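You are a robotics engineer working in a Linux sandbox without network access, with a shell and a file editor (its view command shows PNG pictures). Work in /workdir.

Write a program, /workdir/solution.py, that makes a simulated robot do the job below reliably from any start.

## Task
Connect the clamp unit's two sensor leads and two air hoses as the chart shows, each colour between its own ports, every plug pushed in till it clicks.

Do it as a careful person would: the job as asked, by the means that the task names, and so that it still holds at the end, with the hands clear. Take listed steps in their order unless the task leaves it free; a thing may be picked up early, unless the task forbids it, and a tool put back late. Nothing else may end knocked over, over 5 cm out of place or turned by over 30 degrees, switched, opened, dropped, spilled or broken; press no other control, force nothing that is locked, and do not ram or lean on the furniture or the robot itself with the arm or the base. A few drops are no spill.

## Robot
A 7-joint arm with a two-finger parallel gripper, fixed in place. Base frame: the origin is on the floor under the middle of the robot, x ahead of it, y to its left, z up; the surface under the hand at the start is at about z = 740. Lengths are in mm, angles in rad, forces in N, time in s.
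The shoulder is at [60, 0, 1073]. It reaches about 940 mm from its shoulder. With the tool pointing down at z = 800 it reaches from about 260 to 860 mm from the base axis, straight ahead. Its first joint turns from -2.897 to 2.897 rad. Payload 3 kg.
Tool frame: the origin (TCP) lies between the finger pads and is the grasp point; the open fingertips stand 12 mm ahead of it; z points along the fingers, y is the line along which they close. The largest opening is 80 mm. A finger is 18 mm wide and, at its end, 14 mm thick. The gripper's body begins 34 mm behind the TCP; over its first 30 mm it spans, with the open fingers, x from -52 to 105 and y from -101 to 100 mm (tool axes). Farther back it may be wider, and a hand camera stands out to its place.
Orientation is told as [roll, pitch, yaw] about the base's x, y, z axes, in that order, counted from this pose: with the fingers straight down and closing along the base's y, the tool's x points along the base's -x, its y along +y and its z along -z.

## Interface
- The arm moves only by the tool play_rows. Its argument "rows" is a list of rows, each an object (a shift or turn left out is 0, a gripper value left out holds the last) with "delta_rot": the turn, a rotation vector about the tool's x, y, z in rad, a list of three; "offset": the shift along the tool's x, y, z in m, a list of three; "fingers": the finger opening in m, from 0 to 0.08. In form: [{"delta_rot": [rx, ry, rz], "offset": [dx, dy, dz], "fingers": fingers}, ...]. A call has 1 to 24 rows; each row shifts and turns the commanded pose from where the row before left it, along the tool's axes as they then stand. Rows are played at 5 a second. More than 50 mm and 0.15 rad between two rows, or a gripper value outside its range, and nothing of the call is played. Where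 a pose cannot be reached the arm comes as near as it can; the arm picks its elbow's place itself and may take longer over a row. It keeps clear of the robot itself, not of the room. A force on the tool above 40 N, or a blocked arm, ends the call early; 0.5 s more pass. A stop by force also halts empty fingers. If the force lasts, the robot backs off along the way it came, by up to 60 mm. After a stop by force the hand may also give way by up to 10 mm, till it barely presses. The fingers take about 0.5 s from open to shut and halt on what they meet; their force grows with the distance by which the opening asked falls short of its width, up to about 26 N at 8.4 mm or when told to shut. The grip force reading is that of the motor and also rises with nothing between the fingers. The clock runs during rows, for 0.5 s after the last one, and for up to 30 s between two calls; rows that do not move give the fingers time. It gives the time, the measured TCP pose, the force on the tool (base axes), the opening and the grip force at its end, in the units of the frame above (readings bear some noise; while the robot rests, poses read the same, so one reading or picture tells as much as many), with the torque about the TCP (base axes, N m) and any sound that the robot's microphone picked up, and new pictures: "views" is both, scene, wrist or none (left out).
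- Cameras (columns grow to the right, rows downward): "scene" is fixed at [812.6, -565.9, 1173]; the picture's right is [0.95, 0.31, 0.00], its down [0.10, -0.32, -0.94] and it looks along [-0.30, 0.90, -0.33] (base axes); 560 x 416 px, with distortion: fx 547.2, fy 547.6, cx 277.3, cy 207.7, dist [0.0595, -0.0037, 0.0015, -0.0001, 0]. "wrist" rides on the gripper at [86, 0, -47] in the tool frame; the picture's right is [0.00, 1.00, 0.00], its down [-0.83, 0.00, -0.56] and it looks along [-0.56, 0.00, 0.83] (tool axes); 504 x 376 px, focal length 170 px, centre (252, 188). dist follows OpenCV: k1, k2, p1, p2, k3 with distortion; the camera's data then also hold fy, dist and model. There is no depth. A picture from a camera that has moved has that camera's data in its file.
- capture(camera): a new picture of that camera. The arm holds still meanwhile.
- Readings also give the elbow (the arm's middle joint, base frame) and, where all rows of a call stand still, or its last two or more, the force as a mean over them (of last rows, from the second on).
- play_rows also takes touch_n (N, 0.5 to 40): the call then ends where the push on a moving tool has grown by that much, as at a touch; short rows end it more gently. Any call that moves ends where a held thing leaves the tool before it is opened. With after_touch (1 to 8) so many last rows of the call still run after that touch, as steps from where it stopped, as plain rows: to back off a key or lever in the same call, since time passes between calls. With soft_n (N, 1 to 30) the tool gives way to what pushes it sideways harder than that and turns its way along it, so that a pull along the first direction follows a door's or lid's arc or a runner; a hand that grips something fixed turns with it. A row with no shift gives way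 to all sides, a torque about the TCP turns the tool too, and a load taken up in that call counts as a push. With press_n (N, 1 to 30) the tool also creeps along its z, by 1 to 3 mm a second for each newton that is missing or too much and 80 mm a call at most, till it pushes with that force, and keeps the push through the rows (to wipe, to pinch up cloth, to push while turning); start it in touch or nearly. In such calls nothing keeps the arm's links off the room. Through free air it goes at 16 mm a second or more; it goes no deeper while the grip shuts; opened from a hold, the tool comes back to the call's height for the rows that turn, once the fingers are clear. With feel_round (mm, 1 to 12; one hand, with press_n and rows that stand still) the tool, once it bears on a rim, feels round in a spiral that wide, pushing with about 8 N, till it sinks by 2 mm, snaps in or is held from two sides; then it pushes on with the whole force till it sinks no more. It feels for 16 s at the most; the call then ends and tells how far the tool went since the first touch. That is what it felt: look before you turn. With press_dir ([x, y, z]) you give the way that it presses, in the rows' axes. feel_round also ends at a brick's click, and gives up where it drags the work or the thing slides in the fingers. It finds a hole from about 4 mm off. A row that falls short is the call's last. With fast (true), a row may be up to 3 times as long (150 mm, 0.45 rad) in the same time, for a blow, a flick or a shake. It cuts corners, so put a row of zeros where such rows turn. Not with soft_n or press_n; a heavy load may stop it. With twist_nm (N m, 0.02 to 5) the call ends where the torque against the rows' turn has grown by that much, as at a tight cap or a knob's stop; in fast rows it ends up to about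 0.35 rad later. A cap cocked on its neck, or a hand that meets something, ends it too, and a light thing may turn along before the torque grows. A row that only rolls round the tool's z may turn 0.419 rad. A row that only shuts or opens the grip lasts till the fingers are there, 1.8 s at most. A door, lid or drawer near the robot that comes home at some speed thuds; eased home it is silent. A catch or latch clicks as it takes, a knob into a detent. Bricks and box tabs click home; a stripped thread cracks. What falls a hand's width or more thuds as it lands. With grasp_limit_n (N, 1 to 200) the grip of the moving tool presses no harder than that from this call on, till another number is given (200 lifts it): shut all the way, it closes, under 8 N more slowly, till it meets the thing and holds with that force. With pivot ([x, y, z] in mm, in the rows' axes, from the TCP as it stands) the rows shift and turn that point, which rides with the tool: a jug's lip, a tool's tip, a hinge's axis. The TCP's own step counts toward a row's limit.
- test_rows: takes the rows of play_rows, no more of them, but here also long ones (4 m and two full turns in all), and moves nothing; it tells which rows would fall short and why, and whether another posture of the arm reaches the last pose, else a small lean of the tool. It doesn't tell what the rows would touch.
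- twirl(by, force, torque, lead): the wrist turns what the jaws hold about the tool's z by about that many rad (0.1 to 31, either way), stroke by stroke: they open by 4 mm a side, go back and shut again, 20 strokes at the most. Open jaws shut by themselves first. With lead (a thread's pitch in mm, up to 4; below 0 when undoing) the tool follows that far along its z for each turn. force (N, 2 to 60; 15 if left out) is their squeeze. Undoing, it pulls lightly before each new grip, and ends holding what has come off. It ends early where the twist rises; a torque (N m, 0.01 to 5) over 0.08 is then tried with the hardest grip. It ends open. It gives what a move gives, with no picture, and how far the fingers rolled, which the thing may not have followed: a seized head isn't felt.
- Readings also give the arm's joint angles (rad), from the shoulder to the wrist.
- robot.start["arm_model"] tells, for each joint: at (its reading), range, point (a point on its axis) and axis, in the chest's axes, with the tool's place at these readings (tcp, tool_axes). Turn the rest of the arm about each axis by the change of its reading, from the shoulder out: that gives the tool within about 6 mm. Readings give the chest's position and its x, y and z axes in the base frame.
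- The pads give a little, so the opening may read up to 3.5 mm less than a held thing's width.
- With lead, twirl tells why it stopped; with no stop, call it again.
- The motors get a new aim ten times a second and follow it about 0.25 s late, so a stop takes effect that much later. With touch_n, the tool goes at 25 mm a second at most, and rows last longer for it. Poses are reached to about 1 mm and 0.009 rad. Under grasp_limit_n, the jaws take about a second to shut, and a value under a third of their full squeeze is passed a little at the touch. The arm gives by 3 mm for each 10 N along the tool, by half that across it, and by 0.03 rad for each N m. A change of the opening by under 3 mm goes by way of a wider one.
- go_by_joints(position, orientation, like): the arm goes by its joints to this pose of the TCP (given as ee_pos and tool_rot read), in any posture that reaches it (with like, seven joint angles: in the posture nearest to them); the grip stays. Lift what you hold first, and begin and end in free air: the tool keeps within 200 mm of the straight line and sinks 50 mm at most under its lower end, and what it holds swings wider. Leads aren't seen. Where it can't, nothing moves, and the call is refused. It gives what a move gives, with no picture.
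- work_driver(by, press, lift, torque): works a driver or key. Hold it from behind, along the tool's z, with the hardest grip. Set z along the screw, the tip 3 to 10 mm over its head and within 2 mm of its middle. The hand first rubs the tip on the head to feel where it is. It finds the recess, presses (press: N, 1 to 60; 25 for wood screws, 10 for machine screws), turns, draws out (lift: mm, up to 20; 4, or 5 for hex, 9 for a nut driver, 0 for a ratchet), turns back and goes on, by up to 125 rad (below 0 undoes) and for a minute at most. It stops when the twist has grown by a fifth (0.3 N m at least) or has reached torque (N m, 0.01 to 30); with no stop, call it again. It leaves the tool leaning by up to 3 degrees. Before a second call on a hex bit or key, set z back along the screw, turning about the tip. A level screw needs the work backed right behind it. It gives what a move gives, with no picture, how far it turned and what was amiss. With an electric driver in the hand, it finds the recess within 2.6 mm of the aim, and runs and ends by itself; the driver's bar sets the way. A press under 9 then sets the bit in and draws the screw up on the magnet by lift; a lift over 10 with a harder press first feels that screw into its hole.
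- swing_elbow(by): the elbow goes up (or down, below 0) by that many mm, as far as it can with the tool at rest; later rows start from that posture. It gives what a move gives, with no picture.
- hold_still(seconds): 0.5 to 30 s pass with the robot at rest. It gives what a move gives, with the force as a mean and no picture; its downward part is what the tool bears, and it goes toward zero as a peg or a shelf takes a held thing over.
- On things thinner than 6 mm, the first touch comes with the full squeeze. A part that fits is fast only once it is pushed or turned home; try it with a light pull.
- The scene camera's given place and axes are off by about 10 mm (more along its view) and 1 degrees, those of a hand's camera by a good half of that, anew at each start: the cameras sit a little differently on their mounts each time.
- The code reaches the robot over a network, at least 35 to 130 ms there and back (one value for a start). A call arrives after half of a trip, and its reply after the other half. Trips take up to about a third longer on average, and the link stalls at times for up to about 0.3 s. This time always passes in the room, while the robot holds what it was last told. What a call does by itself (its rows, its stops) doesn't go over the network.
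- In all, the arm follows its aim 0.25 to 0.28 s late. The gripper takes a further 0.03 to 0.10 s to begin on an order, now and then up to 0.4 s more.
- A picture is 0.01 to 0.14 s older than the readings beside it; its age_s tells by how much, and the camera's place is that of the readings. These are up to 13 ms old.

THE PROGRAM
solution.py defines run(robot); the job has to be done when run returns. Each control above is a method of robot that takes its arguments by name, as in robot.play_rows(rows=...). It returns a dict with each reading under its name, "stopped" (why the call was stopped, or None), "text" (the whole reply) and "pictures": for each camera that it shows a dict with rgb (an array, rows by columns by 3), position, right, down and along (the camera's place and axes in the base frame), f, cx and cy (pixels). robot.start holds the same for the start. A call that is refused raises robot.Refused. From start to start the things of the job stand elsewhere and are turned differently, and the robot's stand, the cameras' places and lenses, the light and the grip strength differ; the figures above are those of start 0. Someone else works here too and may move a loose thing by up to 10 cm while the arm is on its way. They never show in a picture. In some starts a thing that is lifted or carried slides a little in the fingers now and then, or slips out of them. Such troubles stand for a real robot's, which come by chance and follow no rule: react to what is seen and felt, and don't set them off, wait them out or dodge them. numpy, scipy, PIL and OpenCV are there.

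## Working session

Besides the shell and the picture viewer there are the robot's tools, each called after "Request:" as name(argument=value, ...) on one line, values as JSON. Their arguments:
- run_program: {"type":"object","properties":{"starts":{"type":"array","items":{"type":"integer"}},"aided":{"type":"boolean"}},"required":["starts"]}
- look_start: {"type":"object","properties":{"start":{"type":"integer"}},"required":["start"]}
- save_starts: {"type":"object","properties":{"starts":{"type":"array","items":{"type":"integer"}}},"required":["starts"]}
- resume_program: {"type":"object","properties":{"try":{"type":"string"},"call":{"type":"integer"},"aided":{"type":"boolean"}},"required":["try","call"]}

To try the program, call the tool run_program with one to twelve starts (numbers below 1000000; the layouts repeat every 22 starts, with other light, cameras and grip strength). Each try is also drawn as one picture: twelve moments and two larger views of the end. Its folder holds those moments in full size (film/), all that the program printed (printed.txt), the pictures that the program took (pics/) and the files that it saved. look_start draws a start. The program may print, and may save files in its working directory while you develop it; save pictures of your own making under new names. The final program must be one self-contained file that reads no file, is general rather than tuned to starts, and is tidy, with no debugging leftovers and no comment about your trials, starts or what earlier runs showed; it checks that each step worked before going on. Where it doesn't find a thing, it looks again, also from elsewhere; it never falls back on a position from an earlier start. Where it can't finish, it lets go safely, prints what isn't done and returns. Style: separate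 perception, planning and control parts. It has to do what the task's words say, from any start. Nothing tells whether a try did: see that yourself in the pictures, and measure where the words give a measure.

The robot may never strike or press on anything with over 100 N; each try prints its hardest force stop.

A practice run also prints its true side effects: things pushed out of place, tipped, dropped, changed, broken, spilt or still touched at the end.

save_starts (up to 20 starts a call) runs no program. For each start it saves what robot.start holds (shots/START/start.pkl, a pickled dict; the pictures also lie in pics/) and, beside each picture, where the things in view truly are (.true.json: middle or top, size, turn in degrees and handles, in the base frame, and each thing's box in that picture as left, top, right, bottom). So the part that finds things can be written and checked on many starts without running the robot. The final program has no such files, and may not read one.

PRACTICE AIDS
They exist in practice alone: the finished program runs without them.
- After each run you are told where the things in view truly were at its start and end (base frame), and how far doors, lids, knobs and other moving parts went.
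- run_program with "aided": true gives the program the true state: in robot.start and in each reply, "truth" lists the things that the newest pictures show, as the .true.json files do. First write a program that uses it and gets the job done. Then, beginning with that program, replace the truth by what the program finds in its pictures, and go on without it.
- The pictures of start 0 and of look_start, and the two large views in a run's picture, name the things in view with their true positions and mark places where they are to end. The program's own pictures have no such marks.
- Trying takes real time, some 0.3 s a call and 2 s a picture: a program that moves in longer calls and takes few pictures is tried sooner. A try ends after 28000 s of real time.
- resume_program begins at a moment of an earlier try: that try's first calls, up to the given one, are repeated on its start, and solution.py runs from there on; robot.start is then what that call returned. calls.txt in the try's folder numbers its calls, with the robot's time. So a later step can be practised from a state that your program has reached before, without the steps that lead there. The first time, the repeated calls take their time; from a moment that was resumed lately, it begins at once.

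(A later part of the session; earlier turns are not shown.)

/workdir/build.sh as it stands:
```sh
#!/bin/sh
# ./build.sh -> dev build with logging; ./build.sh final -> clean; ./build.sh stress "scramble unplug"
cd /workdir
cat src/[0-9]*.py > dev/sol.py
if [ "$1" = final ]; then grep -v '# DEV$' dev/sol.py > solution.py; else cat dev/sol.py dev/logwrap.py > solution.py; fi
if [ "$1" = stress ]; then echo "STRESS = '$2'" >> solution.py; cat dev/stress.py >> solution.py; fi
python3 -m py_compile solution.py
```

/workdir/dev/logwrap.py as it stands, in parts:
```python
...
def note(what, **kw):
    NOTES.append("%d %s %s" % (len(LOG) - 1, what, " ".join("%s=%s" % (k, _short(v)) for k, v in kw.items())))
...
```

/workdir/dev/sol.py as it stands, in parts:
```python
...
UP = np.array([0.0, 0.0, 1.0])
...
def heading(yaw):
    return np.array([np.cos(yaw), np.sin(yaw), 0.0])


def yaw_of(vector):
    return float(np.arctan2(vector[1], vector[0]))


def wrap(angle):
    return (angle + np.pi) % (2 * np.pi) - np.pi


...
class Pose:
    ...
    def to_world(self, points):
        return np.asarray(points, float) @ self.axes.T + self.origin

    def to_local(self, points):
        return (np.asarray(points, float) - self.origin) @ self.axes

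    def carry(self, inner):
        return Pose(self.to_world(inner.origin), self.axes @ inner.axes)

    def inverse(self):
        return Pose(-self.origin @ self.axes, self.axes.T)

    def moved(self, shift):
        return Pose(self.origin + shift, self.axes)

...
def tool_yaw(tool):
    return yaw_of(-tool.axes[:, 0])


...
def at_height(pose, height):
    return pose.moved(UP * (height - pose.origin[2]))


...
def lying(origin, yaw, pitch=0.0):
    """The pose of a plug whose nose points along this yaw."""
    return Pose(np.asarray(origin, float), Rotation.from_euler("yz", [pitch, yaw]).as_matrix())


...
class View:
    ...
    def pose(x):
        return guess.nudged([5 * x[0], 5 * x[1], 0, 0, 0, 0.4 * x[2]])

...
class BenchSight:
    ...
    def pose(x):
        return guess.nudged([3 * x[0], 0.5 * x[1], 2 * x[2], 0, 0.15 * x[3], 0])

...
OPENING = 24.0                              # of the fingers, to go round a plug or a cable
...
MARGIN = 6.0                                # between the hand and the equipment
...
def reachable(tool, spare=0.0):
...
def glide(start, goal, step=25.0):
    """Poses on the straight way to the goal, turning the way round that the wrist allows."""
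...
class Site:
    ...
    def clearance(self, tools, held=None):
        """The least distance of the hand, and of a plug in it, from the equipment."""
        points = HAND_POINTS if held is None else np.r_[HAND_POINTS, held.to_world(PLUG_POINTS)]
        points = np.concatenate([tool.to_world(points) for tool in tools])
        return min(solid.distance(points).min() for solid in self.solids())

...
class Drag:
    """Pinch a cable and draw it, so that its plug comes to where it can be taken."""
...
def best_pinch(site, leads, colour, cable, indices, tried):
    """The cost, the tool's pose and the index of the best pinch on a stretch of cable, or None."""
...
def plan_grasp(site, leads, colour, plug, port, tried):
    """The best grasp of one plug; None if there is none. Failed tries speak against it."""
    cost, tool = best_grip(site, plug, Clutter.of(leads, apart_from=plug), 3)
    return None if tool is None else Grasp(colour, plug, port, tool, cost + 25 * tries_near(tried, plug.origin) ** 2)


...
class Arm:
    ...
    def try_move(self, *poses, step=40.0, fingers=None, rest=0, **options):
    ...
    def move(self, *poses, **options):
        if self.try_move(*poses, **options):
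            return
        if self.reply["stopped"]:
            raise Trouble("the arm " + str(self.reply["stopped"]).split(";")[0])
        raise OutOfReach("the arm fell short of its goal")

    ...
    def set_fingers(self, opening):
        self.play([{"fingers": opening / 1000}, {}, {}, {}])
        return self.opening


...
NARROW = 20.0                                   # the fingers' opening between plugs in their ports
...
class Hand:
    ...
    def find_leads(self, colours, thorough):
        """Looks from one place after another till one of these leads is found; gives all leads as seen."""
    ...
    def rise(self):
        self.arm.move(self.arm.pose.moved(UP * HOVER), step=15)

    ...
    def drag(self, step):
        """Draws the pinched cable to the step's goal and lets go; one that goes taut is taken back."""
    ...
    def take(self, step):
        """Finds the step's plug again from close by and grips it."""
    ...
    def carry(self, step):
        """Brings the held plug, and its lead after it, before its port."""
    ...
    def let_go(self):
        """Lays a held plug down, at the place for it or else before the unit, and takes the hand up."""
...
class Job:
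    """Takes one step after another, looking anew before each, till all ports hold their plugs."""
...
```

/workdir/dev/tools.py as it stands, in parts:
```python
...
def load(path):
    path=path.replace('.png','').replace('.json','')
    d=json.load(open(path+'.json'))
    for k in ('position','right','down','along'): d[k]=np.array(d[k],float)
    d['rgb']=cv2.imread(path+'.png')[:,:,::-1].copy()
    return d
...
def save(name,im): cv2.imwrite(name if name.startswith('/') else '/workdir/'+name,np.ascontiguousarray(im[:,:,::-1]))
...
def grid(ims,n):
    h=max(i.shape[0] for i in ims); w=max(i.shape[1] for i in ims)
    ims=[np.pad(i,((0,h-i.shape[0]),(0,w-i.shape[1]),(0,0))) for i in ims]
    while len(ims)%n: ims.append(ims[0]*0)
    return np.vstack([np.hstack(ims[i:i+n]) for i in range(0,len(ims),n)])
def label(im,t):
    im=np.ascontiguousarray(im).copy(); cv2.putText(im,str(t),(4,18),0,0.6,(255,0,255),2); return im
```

View /workdir/runs/025_start84/film.png

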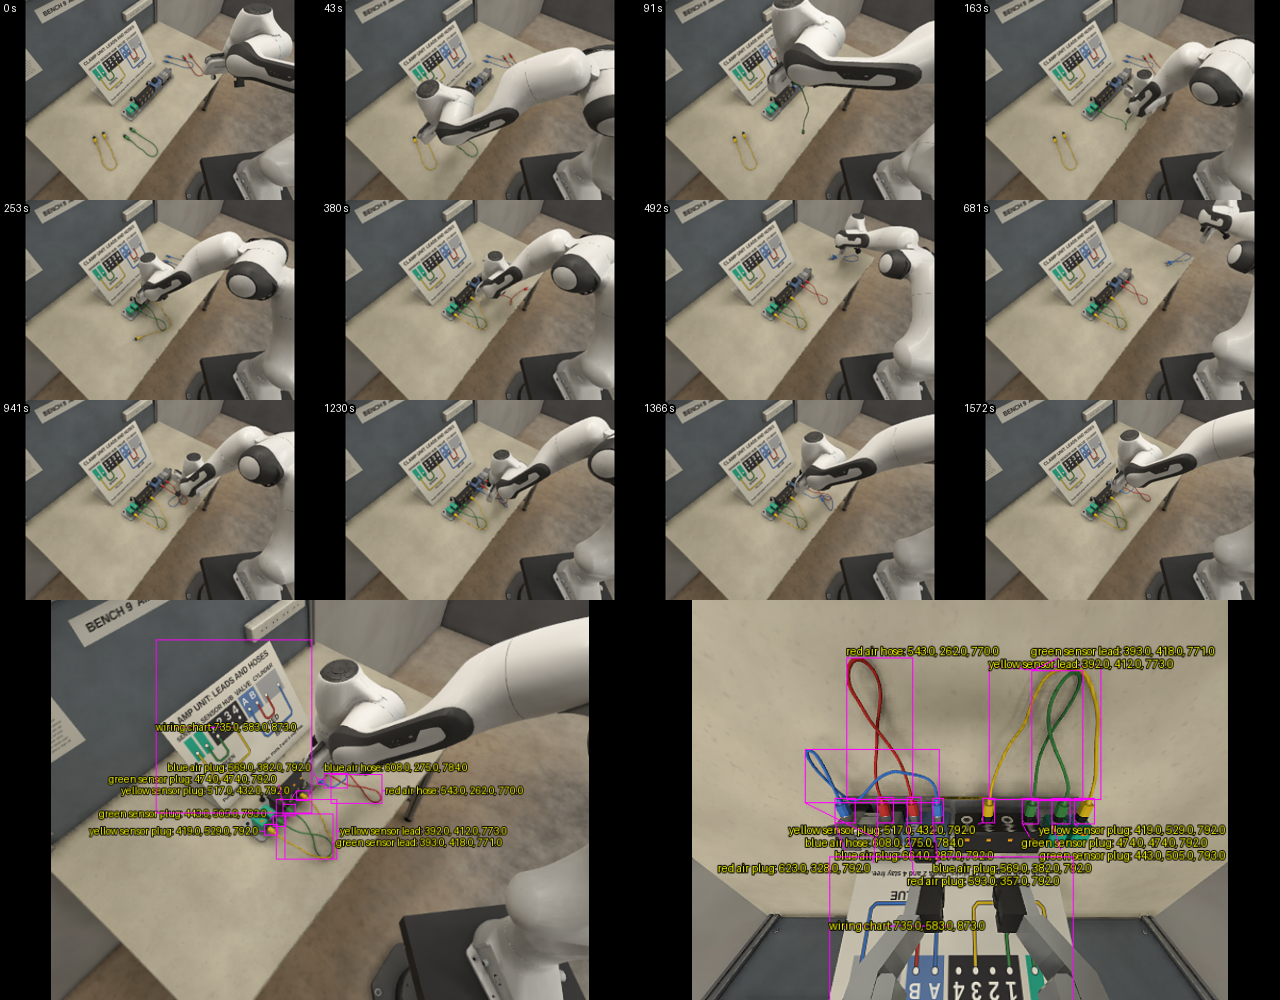

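```bash
cd /workdir; cp solution.py bak/solution_025.py; ls runs/025_start84 runs/025_start84/film; ls runs/025_start84/pics | wc -l; head -20 runs/025_start84/calls.txt; for d in runs/025_*; do ls $d/pics/*.png | tail -3 | tr '\n' ' '; echo; done
```

```text
runs/025_start84:
calls.txt
film
film.png
pics
printed.txt
solution.py

runs/025_start84/film:
00_0s.png
01_43s.png
02_91s.png
03_163s.png
04_253s.png
05_380s.png
06_492s.png
07_681s.png
08_941s.png
09_1230s.png
10_1366s.png
11_1572s.png
292
1 3.1 s play_rows
2 5.2 s play_rows
3 11.8 s play_rows
4 15.3 s play_rows
5 17.7 s play_rows
6 19.5 s play_rows
7 21.4 s play_rows
8 23.2 s play_rows
9 25.0 s play_rows
10 27.4 s play_rows
11 35.7 s play_rows
12 38.3 s play_rows
13 42.6 s play_rows
14 47.2 s play_rows
15 54.7 s play_rows
16 57.8 s play_rows
17 61.0 s play_rows
18 62.9 s play_rows
19 64.7 s play_rows
20 66.3 s play_rows
runs/025_start20/pics/219_wrist.png runs/025_start20/pics/227_wrist.png runs/025_start20/pics/228_wrist.png 
runs/025_start21/pics/232_wrist.png runs/025_start21/pics/240_wrist.png runs/025_start21/pics/241_wrist.png 
runs/025_start80/pics/245_wrist.png runs/025_start80/pics/258_wrist.png runs/025_start80/pics/259_wrist.png 
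runs/025_start81/pics/221_wrist.png runs/025_start81/pics/228_wrist.png runs/025_start81/pics/229_wrist.png 
runs/025_start82/pics/175_wrist.png runs/025_start82/pics/184_wrist.png runs/025_start82/pics/185_wrist.png 
runs/025_start83/pics/208_wrist.png runs/025_start83/pics/216_wrist.png runs/025_start83/pics/217_wrist.png 
runs/025_start84/pics/530_wrist.png runs/025_start84/pics/537_wrist.png runs/025_start84/pics/538_wrist.png 
runs/025_start85/pics/203_wrist.png runs/025_start85/pics/210_wrist.png runs/025_start85/pics/211_wrist.png 
runs/025_start88/pics/201_wrist.png runs/025_start88/pics/209_wrist.png runs/025_start88/pics/210_wrist.png 
runs/025_start89/pics/178_wrist.png runs/025_start89/pics/185_wrist.png runs/025_start89/pics/186_wrist.png 
runs/025_start90/pics/175_wrist.png runs/025_start90/pics/182_wrist.png runs/025_start90/pics/183_wrist.png 
runs/025_start91/pics/263_wrist.png runs/025_start91/pics/270_wrist.png runs/025_start91/pics/271_wrist.png 
```

```bash
cd /workdir/dev && python3 - <<'E'
from tools import *
import glob,os,cv2,numpy as np
from PIL import Image
ims=[]
for d in sorted(glob.glob('/workdir/runs/025_*')):
    im=np.array(Image.open(d+'/film.png').convert('RGB'))
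    ps=sorted(glob.glob(d+'/pics/*_wrist.png'))[-2:]
    a=[np.array(Image.open(p).convert('RGB'))[0:250,90:410] for p in ps]
    ims.append(label(np.concatenate(a[::-1],1).copy(),os.path.basename(d)))
save('v/a.png',grid(ims,3))
ps=sorted(glob.glob('/workdir/runs/025_start84/pics/*_wrist.png'))
print([os.path.basename(p)[:3] for p in ps])
fs=sorted(glob.glob('/workdir/runs/025_start84/film/*.png'))[5:11]
save('v/b.png',grid([label(np.array(Image.open(p).convert('RGB')),os.path.basename(p)) for p in fs],3))
E
```

```text
['000', '001', '004', '006', '007', '009', '010', '011', '013', '014', '015', '018', '020', '023', '036', '046', '048', '051', '060', '068', '069', '072', '081', '089', '091', '099', '109', '110', '113', '122', '130', '133', '141', '148', '149', '152', '164', '166', '178', '180', '192', '193', '195', '207', '208', '210', '222', '223', '225', '237', '238', '241', '242', '245', '258', '259', '260', '261', '262', '263', '266', '277', '278', '280', '283', '294', '295', '297', '299', '300', '303', '315', '316', '317', '318', '320', '332', '333', '334', '335', '337', '350', '351', '352', '353', '354', '356', '368', '369', '370', '371', '372', '374', '385', '387', '388', '389', '390', '392', '402', '409', '410', '411', '412', '413', '416', '427', '428', '429', '430', '431', '433', '445', '447', '458', '459', '461', '465', '466', '469', '473', '474', '475', '476', '477', '478', '480', '491', '492', '493', '495', '497', '501', '502', '503', '504', '506', '517', '518', '519', '520', '523', '530', '537', '538']
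```

View /workdir/v/a.png

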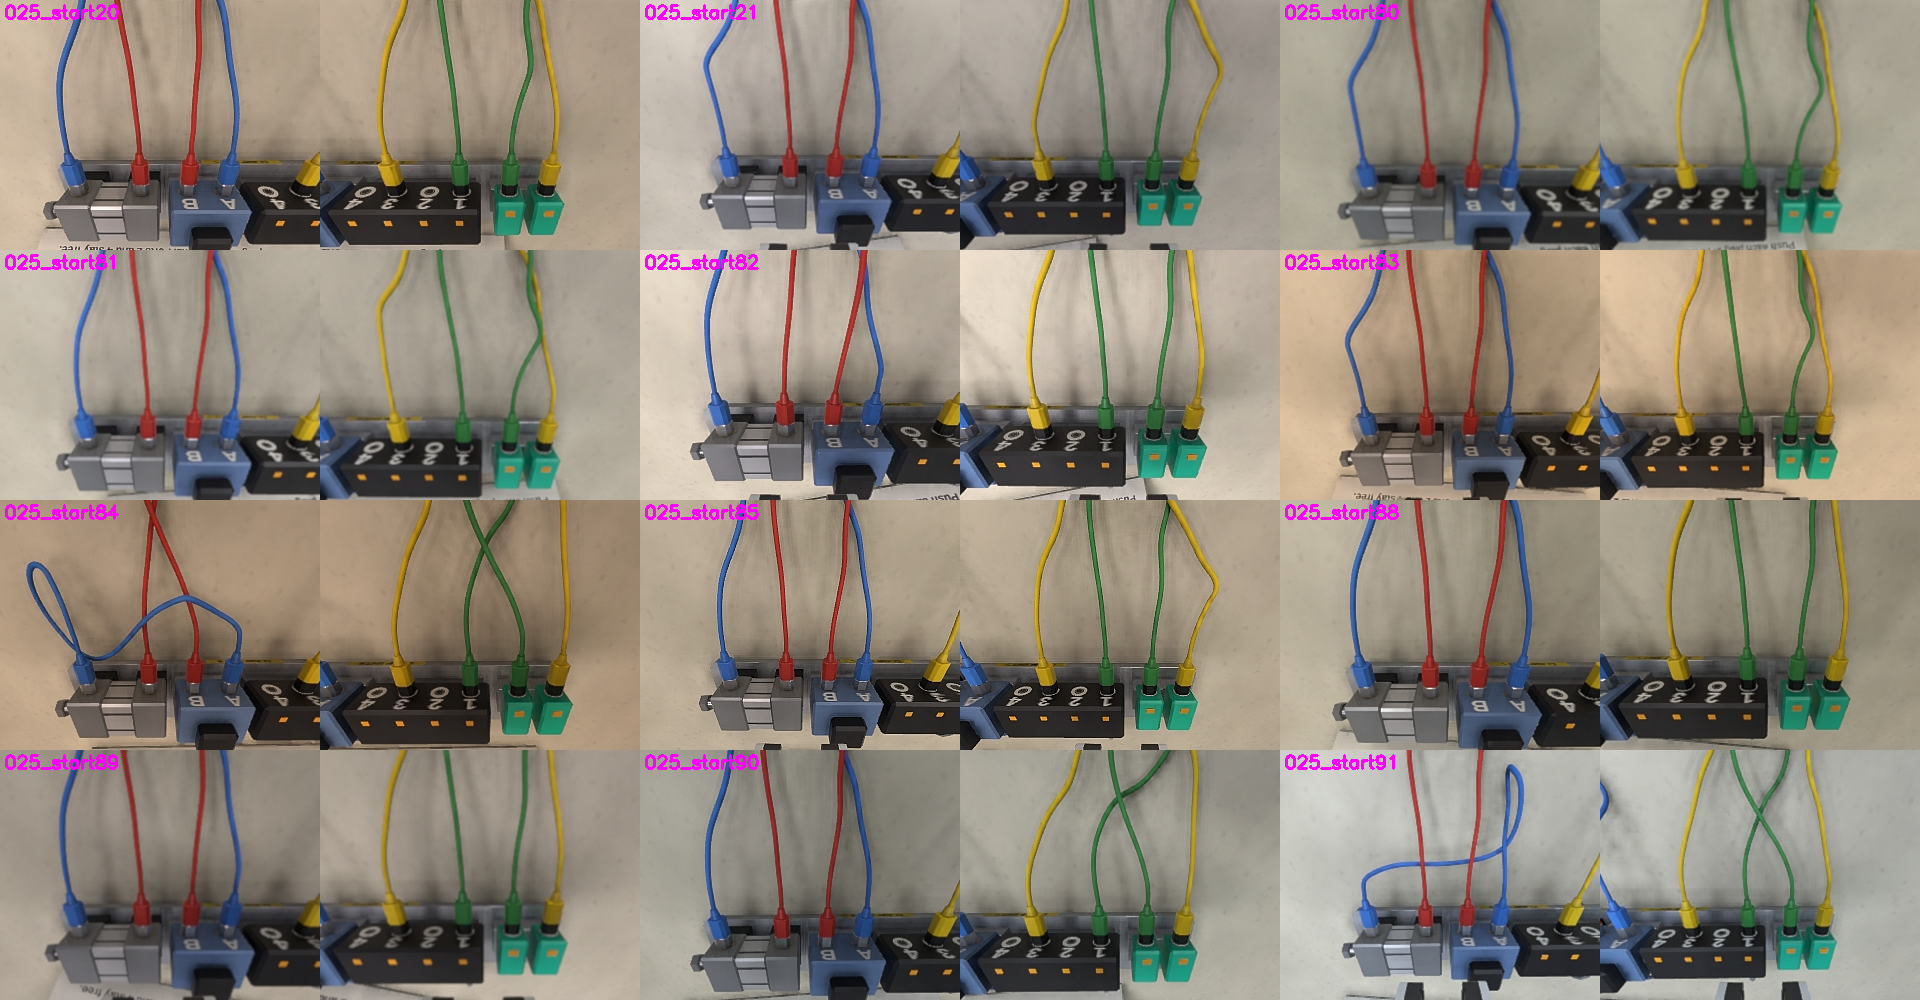

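View /workdir/v/b.png

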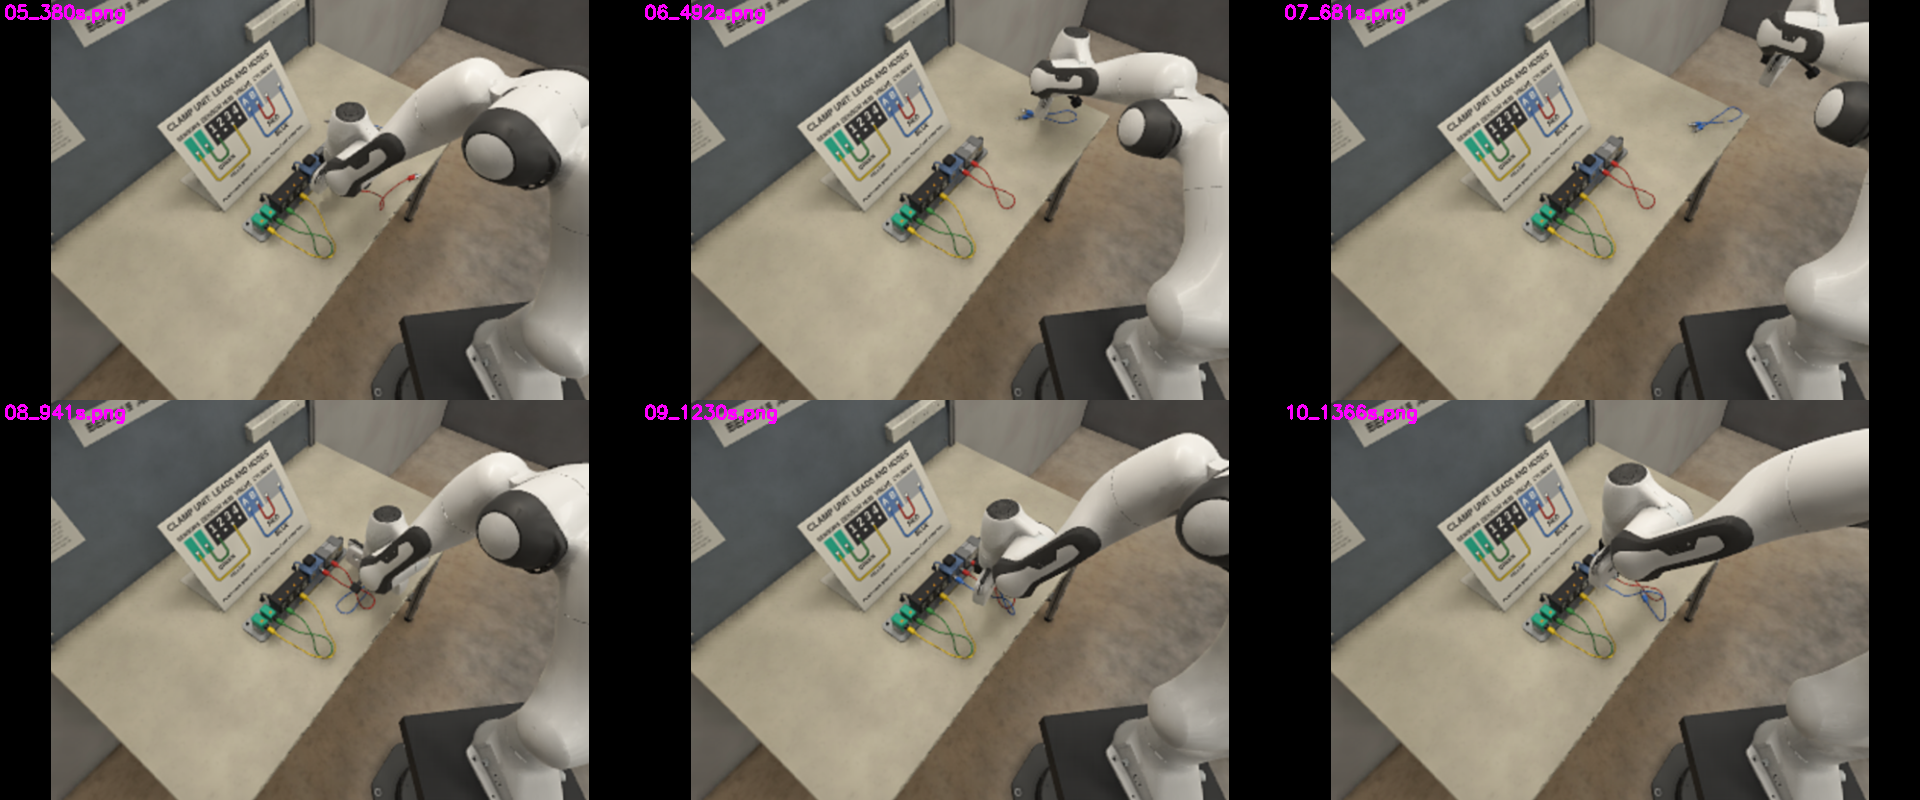

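```bash
cd /workdir/dev && python3 - <<'E'
from tools import *
import glob,os,cv2,numpy as np
from PIL import Image
idx=[141,152,166,180,192,207,210,222,225,237,241,245,258,263,266,277,280,283,294,297,299,303,315,320,332,337,350,356,368,374]
ims=[label(cv2.resize(np.array(Image.open('/workdir/runs/025_start84/pics/%03d_wrist.png'%i).convert('RGB')),None,fx=.66,fy=.66,interpolation=cv2.INTER_AREA),i) for i in idx]
save('v/a.png',grid(ims,6))
E
```

```text
(no output)
```

View /workdir/v/a.png

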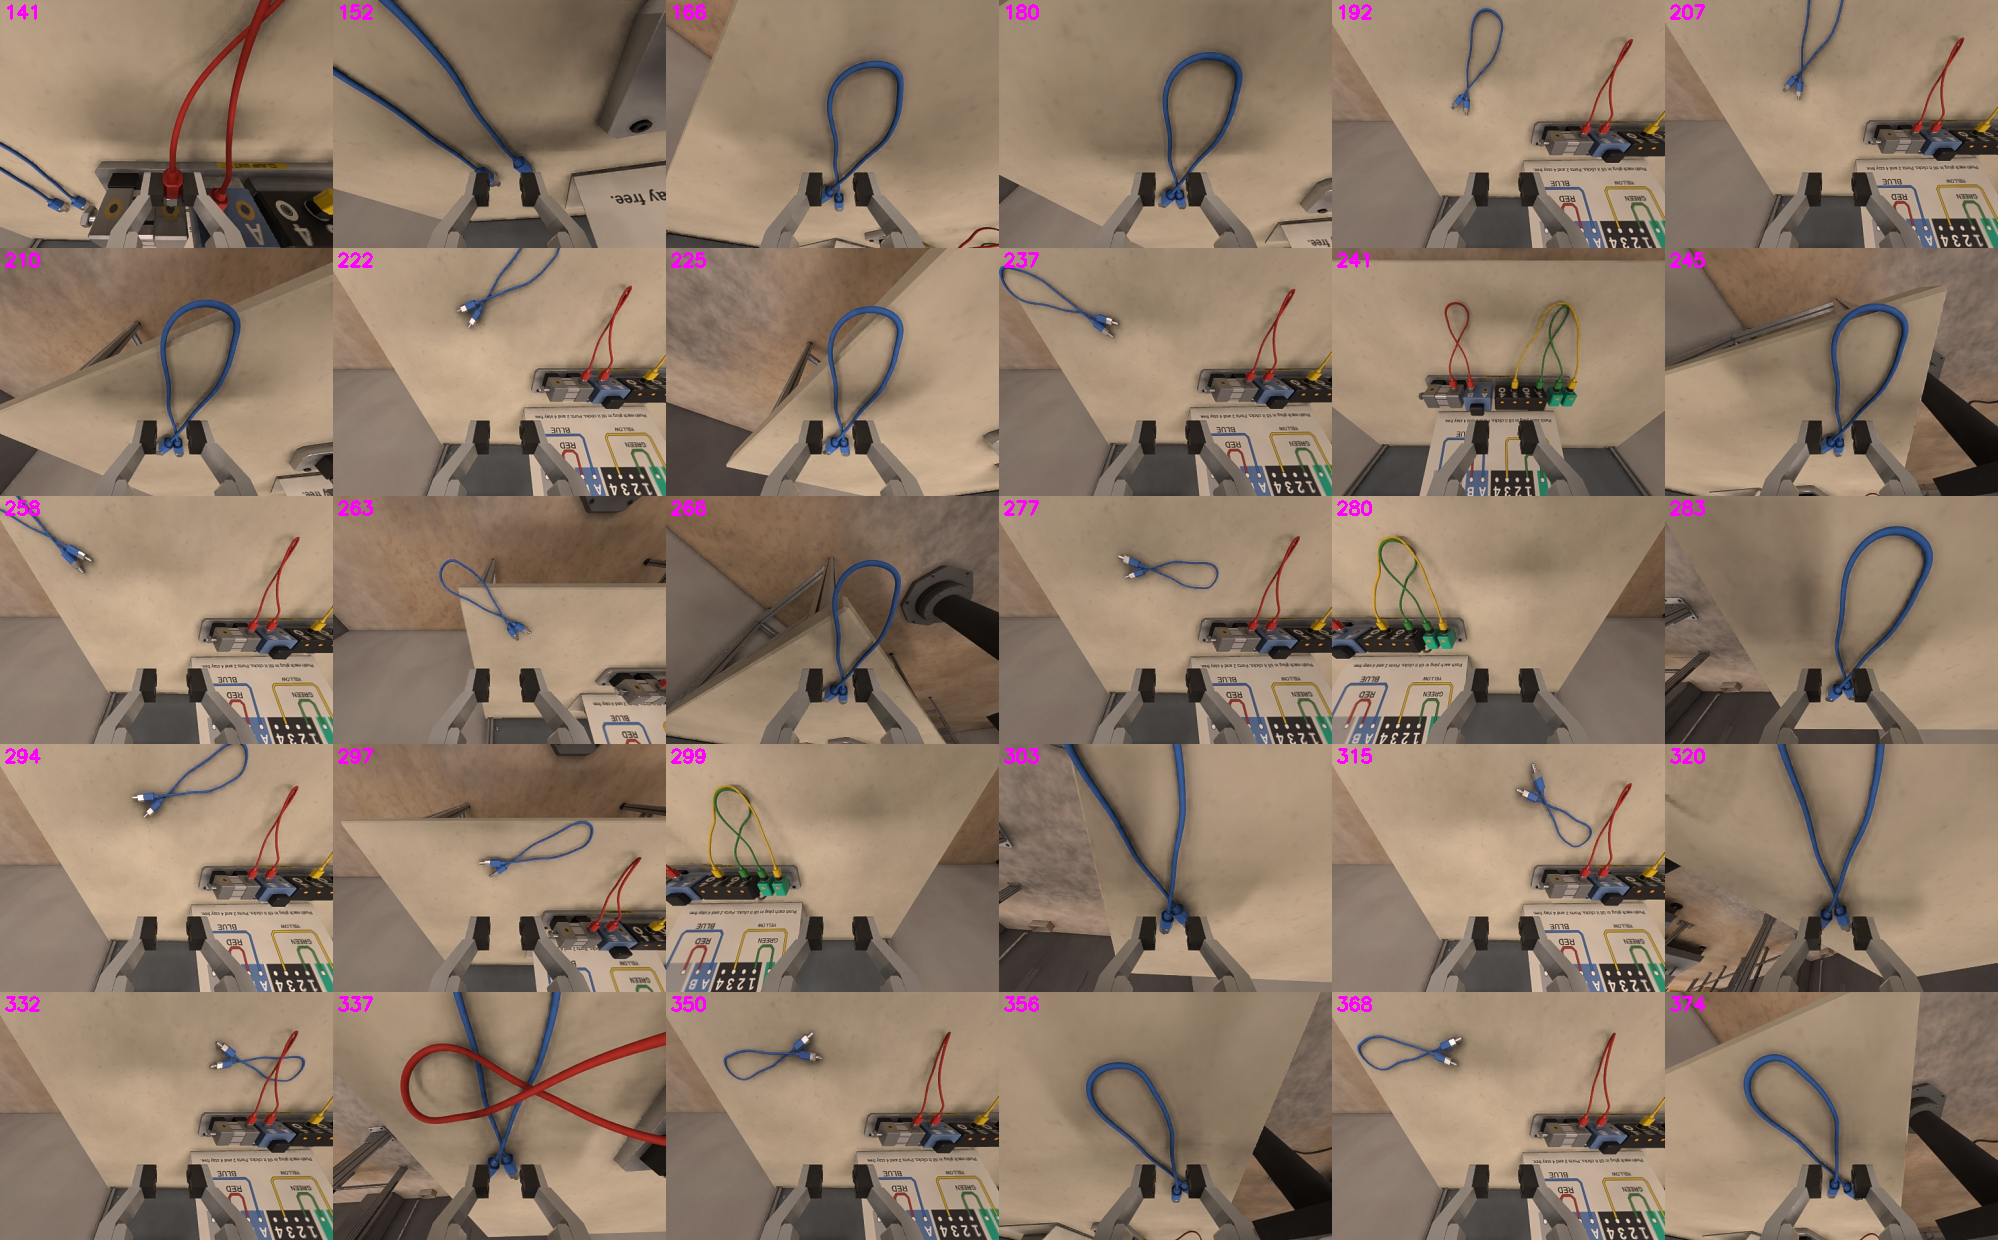

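```bash
cd /workdir/dev && cat > bunch.py <<'E'
import glob,re,os,sys,numpy as np
tot=0
for d in sorted(glob.glob('/workdir/runs/0'+sys.argv[1]+'_*')):
    if not os.path.exists(d+'/notes.txt'): continue
    ends={}; col=None; pend={}
    for l in open(d+'/notes.txt'):
        m=re.match(r'(\d+) ends colour=(\w+) at=(.*?) covered.*step=(\w+) cost=(\S+)',l)
        if m:
            P=[tuple(map(float,x)) for x in re.findall(r'\((-?\d+),(-?\d+),(-?\d+)d\)',m[3])]
            c=m[2]
            if c in pend:
                P0,l0=pend.pop(c)
                g=lambda P: np.hypot(P[0][0]-P[1][0],P[0][1]-P[1][1]) if len(P)==2 else -1
                if len(P0)==2:
                    tot+=1
                    if g(P)<33 or g(P0)<33: print(os.path.basename(d),c,'%3.0f->%3.0f'%(g(P0),g(P)),P0,l0,P,m[4],m[5])
            ends[c]=P
        m=re.match(r'\d+ chosen colour=(\w+)',l)
        if m: col=m[1]
        m=re.match(r'(\d+) pinch .*(at=.*)',l)
        if m and col: pend[col]=(ends.get(col,[]),m[1]+' '+m[2])
print(tot)
E
python3 bunch.py '[12][1345789]' | grep -v -E '^01[13]' | sed 's/\.0//g' ; cat stress.py
```

```text
014_start15 green  49-> 15 [(-57, 40, -7), (-106, 41, -6)] 20 at=(-62,-43,0d) to=(70,-175,0d) [(-77, 85, -124), (-79, 100, -122)] Drag 1235
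014_start9 blue  50-> -1 [(462, 37, -36), (422, 67, -35)] 117 at=(354,-107,57d) to=(280,-175,0d) [] NoneType None
018_start1 yellow 182-> -1 [(79, -103, -135), (-59, 15, 38)] 259 at=(25,-205,-170d) to=(405,-194,-117d) [(468, -202, -30)] Grasp 00
018_start18 red  20-> 49 [(558, 30, -28), (576, 21, -14)] 234 at=(555,-75,-11d) to=(581,-160,6d) [(589, -41, -8), (561, -1, -16)] Grasp 30.81
019_start2 yellow  33-> 31 [(-233, -55, 49), (-201, -61, 12)] 69 at=(-187,-138,16d) to=(-202,-176,2d) [(-227, -84, 34), (-201, -100, 0)] Drag 85.81
019_start2 yellow  31-> 33 [(-227, -84, 34), (-201, -100, 0)] 83 at=(-202,-173,5d) to=(-206,-213,0d) [(-226, -119, 30), (-200, -139, -6)] Drag 88.35
019_start2 yellow  33-> 27 [(-226, -119, 30), (-200, -139, -6)] 98 at=(-207,-211,3d) to=(-171,-213,26d) [(-219, -140, 58), (-192, -145, 24)] Drag 93.98
019_start2 yellow  27-> 34 [(-219, -140, 58), (-192, -145, 24)] 112 at=(-170,-214,18d) to=(-133,-205,46d) [(-209, -151, 74), (-176, -142, 30)] Grasp 66.67
021_start45 green  51-> -1 [(-35, -64, -22), (-82, -45, -19)] 44 at=(-50,-104,-21d) to=(-39,-142,3d) [(-36, -92, -12)] Grasp 250
021_start45 blue  47-> -1 [(446, -78, 30), (486, -54, 27)] 473 at=(528,-219,45d) to=(567,-209,60d) [] NoneType None
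024_start79 blue  51-> 33 [(489, 134, -28), (444, 158, -24)] 151 at=(417,101,163d) to=(592,-155,-143d) [(531, -86, 60), (541, -117, 44)] Drag 48.46
024_start79 blue  33-> 35 [(531, -86, 60), (541, -117, 44)] 166 at=(584,-110,77d) to=(584,-200,27d) [(534, -126, 9), (564, -144, 14)] Drag 49.86
118


# ---- stress hooks (dev only)
_job_run = Job.run
def _scramble(job, rng, count):
    site, hand = job.site, job.hand
    for colour in list(site.wiring) * count:
        try:
            leads = hand.find_leads([colour], 0)
            pinches = [p for p in pinches_anywhere(site, leads, colour, []) if p[0] < 25]
            pinch = pinches[rng.integers(len(pinches))] if pinches else None
            if pinch is None: continue
            tool = pinch[1]
            air = is_air_port(site.wiring[colour][0])
            for _ in range(300):
                place = site.unit.to_world([rng.uniform(300, 560) if air else rng.uniform(-220, 60), rng.uniform(-130, 60), 0])
                goal = at_height(tool_pose(place, tool_yaw(tool) + rng.uniform(-1, 1), tool_pitch(tool)), tool.origin[2])
                if np.linalg.norm(goal.origin - tool.origin) > 50 and reachable(goal) and site.clearance(glide(tool, goal)) > MARGIN:
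                    step = Drag(colour, tool, goal, 0); hand.pinch(step); hand.drag(step); break
        except Trouble as t:
            note("scramble trouble", text=str(t)); hand.let_go()
    note("scrambled")
def _unplug(job, port, out):
    hand, arm, site = job.hand, job.arm, job.site
    seat = site.seated(port)
    tool = tool_pose(seat.to_world([-GRIP_BEHIND - 1, 0, 6]), facing(site.unit))
    arm.move(*hand.way_to(tool), fingers=NARROW); hand.come_down_on(tool); arm.set_fingers(0)
    arm.try_move(arm.pose.moved(-out * site.unit.axes[:, 1]), step=2)
    note("unplug", port=port, out=out, heard=arm.sounds[-1])
    arm.set_fingers(NARROW); hand.rise(); arm.set_fingers(OPENING)
def _stress_run(job):
    rng = np.random.default_rng(int(abs(job.site.unit.origin[0] * 1000)))
    if "scramble" in STRESS: _scramble(job, rng, 1)
    _job_run(job)
    if "unplug" in STRESS:
        ports = list(job.site.connected); rng.shuffle(ports)
        _unplug(job, ports[0], 22); _unplug(job, ports[1], 6)
        _job_run(job)
Job.run = _stress_run


_carry = Hand.carry
_budget = {"drop": 3, "drape": 2}
def _stress_carry(hand, step):
    site, arm = hand.site, hand.arm
    rng = np.random.default_rng(int(abs(arm.pose.origin[0] * 1000)))
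    if "drape" in STRESS and _budget["drape"] and not site.anchors(step.colour) and len(site.connected) in (2, 4, 6) and rng.random() < 0.9:
        x = PORTS[step.port]
        side = -1 if is_air_port(step.port) else 1
        if len(site.connected) > 2:
            _budget["drape"] -= 1
            land = site.unit.to_world([x + side * rng.uniform(220, 350), rng.uniform(-130, -80), -45])
            middle = step.hoist.middle if step.hoist else step.plug.to_world([-100, 0, 0])
            note("stress drape", landing=site.unit.to_local(land))
            step = replace(step, hoist=Hoist(middle, land))
    if "drop" in STRESS and _budget["drop"] and rng.random() < 0.4:
        _budget["drop"] -= 1
        move = arm.move
        def cut_short(*way, **options):
            arm.move = move
            k = rng.integers(1, len(way) + 1)
            move(*way[:k], **options)
            arm.set_fingers(20); arm.set_fingers(0)
            note("stress drop", at=site.unit.to_local(arm.pose.origin), heard=arm.sounds[-2:])
            raise Trouble("stress: dropped")
        arm.move = cut_short
        try:
            return _carry(hand, step)
        finally:
            arm.move = move
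    return _carry(hand, step)
Hand.carry = _stress_carry


def _flip_run(job):
    arm, site, hand = job.arm, job.site, job.hand
    def say(what): note(what, at=site.unit.to_local(arm.pose.origin), pitch=tool_pitch(arm.pose), joints=arm.reply["joint angles"], t=arm.reply["time"])
    say("after survey")
    b = yaw_of(arm.pose.origin - SHOULDER)
    for case in ("wrist high", "wrist low", "shoulder"):
        try:
            arm.move(perch(b))
            if case == "shoulder":
                arm.reply = arm.robot.go_by_joints(position=perch(b).origin.tolist(), orientation=[0, 0, b], like=[b - 1.6, 0.5, 1.9, 2.5, -0.5, 1.0, 0.0])
            else:
                arm.move(perch(b, -0.7))
                arm.reply = arm.robot.go_by_joints(position=perch(b).origin.tolist(), orientation=[0, -0.7, b], like=[b, -0.2, 0, 2.3, 2.8, -0.3, -2.8])
            say(case)
            if case != "wrist high":
                goal = tool_pose((SHOULDER + 400 * heading(b)) * [1, 1, 0] + UP * (site.bench + 45), b)
                for _ in range(5):
                    if arm.try_move(goal, touch_n=5): break
                say("low")
            arm.unwind(); say("done")
        except (Trouble, arm.robot.Refused) as t:
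            note("flip trouble", text=str(t))
if "flip" in STRESS: Job.run = _flip_run
if "survey" in STRESS: Job.run = lambda job: note("joints", j=job.arm.reply["joint angles"])
```

```bash
cd /workdir && cat >> dev/stress.py <<'E'


def _gap(lead):
    return np.linalg.norm(lead.plugs[0].origin - lead.plugs[1].origin) if len(lead.plugs) == 2 else -1.0
def _true_gap(arm, colour):
    for name, kw, r, st in LOG[::-1]:
        if r.get("truth"):
            p = [np.array(t["middle"]) for t in r["truth"] if colour in t["name"] and "plug" in t["name"]]
            return float(np.linalg.norm(p[0] - p[1])) if len(p) == 2 else -1.0
def _cross(job, colour):
    """lays one plug across the other's neck and draws it back till they hook; gives the top plug's heading"""
    site, hand, arm = job.site, job.hand, job.arm
    leads = hand.find_leads([colour], 0)
    plugs = leads[colour].plugs
    if len(plugs) < 2: return None
    if _gap(leads[colour]) < 31: return 9.0
    for a, b in (plugs, plugs[::-1]):
        step = plan_grasp(site, leads, colour, a, site.wiring[colour][0], [])
        if step is None or step.cost > 70: continue
        yaw = yaw_of(b.axes[:, 0]) - np.sign(b.to_local(a.origin)[1]) * 0.75
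        target = lying(b.to_world([-42, 0, 0]) + 55 * heading(yaw), yaw)
        goal = target.carry(step.plug.inverse().carry(step.tool))
        if not (reachable(goal, 3) and site.clearance(glide(step.tool, goal)) > MARGIN): continue
        hand.take(step)
        goal = at_height(goal, arm.pose.origin[2] + 1)
        arm.move(*[p.moved(UP * 28) for p in [arm.pose] + glide(arm.pose, goal)])
        arm.try_move(goal, step=4, touch_n=3)
        hand.held = None
        arm.set_fingers(NARROW); hand.rise(); arm.set_fingers(OPENING)
        leads = hand.find_leads([colour], 0)
        lead = leads[colour]
        if not lead.plugs: return None
        i = int(np.argmin([np.linalg.norm(p.origin - target.origin) for p in lead.plugs]))
        if 0 < _gap(lead) < 31: return yaw
        pinch = best_pinch(site, leads, colour, lead.cables[i], np.arange(12, 28), [])
        if pinch is None: return None
        back = pinch[1].origin - lead.plugs[i].origin; back[2] = 0
        step = Drag(colour, pinch[1], pinch[1].moved(45 * back / np.linalg.norm(back)), 0)
        hand.pinch(step); hand.drag(step)
        return yaw
    return None
def _part_run(job):
    site, hand, arm = job.site, job.hand, job.arm
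    rng = np.random.default_rng(int(abs(site.unit.origin[0] * 1000)))
    kinds = [(50, 55), (90, 55), (0, 55), (90, 20)]
    k = int(rng.integers(4))
    for colour in ("green", "blue", "yellow") * 3:
        try:
            top = _cross(job, colour)
            if top is None:
                note("PART no cross", colour=colour); continue
            leads = hand.find_leads([colour], 0); lead = leads[colour]
            before = _true_gap(arm, colour)
            if not 0 < before < 34 or not lead.plugs:
                note("PART not hooked", colour=colour, gap=before); continue
            i = int(rng.integers(len(lead.plugs)))
            pinch = best_pinch(site, leads, colour, lead.cables[i], np.arange(6, 26), [])
            if pinch is None:
                note("PART no pinch", colour=colour); continue
            tool = pinch[1]
            k += 1; rise, shift = kinds[k % 4]
            out = np.cross(UP, heading(tool_yaw(tool)))
            out *= np.sign(out @ (tool.origin - lead.points.mean(0)))
            step = Drag(colour, tool, tool.moved(shift * out), 0, rise)
            call = len(LOG) - 1
            hand.pinch(step); hand.drag(step)
            after = hand.find_leads([colour], 0)
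            costs = [g.cost for g in (plan_grasp(site, after, colour, p, site.wiring[colour][0], []) for p in after[colour].plugs) if g]
            note("PART", colour=colour, rise=rise, shift=shift, off_top=abs(wrap(yaw_of(lead.plugs[i].axes[:, 0]) - top)) if top < 8 else -1.0, i=pinch[2], seen=len(lead.plugs), before=before, after=_true_gap(arm, colour), cost=min(costs, default=-1.0), calls=(call, len(LOG) - 1))
        except Trouble as t:
            note("PART trouble", text=str(t)); hand.let_go()
if "part" in STRESS: Job.run = _part_run
E
python3 - <<'E'
import pickle
L=pickle.load(open('/workdir/runs/024_start68/log.pkl','rb'))
print([r['truth'][:2] for n,k,r,s in L[13:16] if r.get('truth')][0])
E
```

```text
[{'name': 'yellow sensor lead', 'centre': [172.0, 462.0, 744.0], 'corners': [[148.0, 394.0, 742.0], [236.0, 519.0, 747.0], [208.0, 545.0, 747.0], [119.0, 416.0, 742.0]], 'top_z': 747.0}, {'name': 'yellow sensor plug', 'centre': [221.0, 563.0, 747.0], 'size': [14.0, 14.0, 48.0], 'yaw': -35.0, 'tilt': 90, 'foot_top_z': [740.0, 754.0]}]
```

```bash
cd /workdir && sed -i 's/np.array(t\["middle"\])/np.array(t["centre"])/' dev/stress.py && ./build.sh stress "part" && tail -3 solution.py
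```

```text
        except Trouble as t:
            note("PART trouble", text=str(t)); hand.let_go()
if "part" in STRESS: Job.run = _part_run
```

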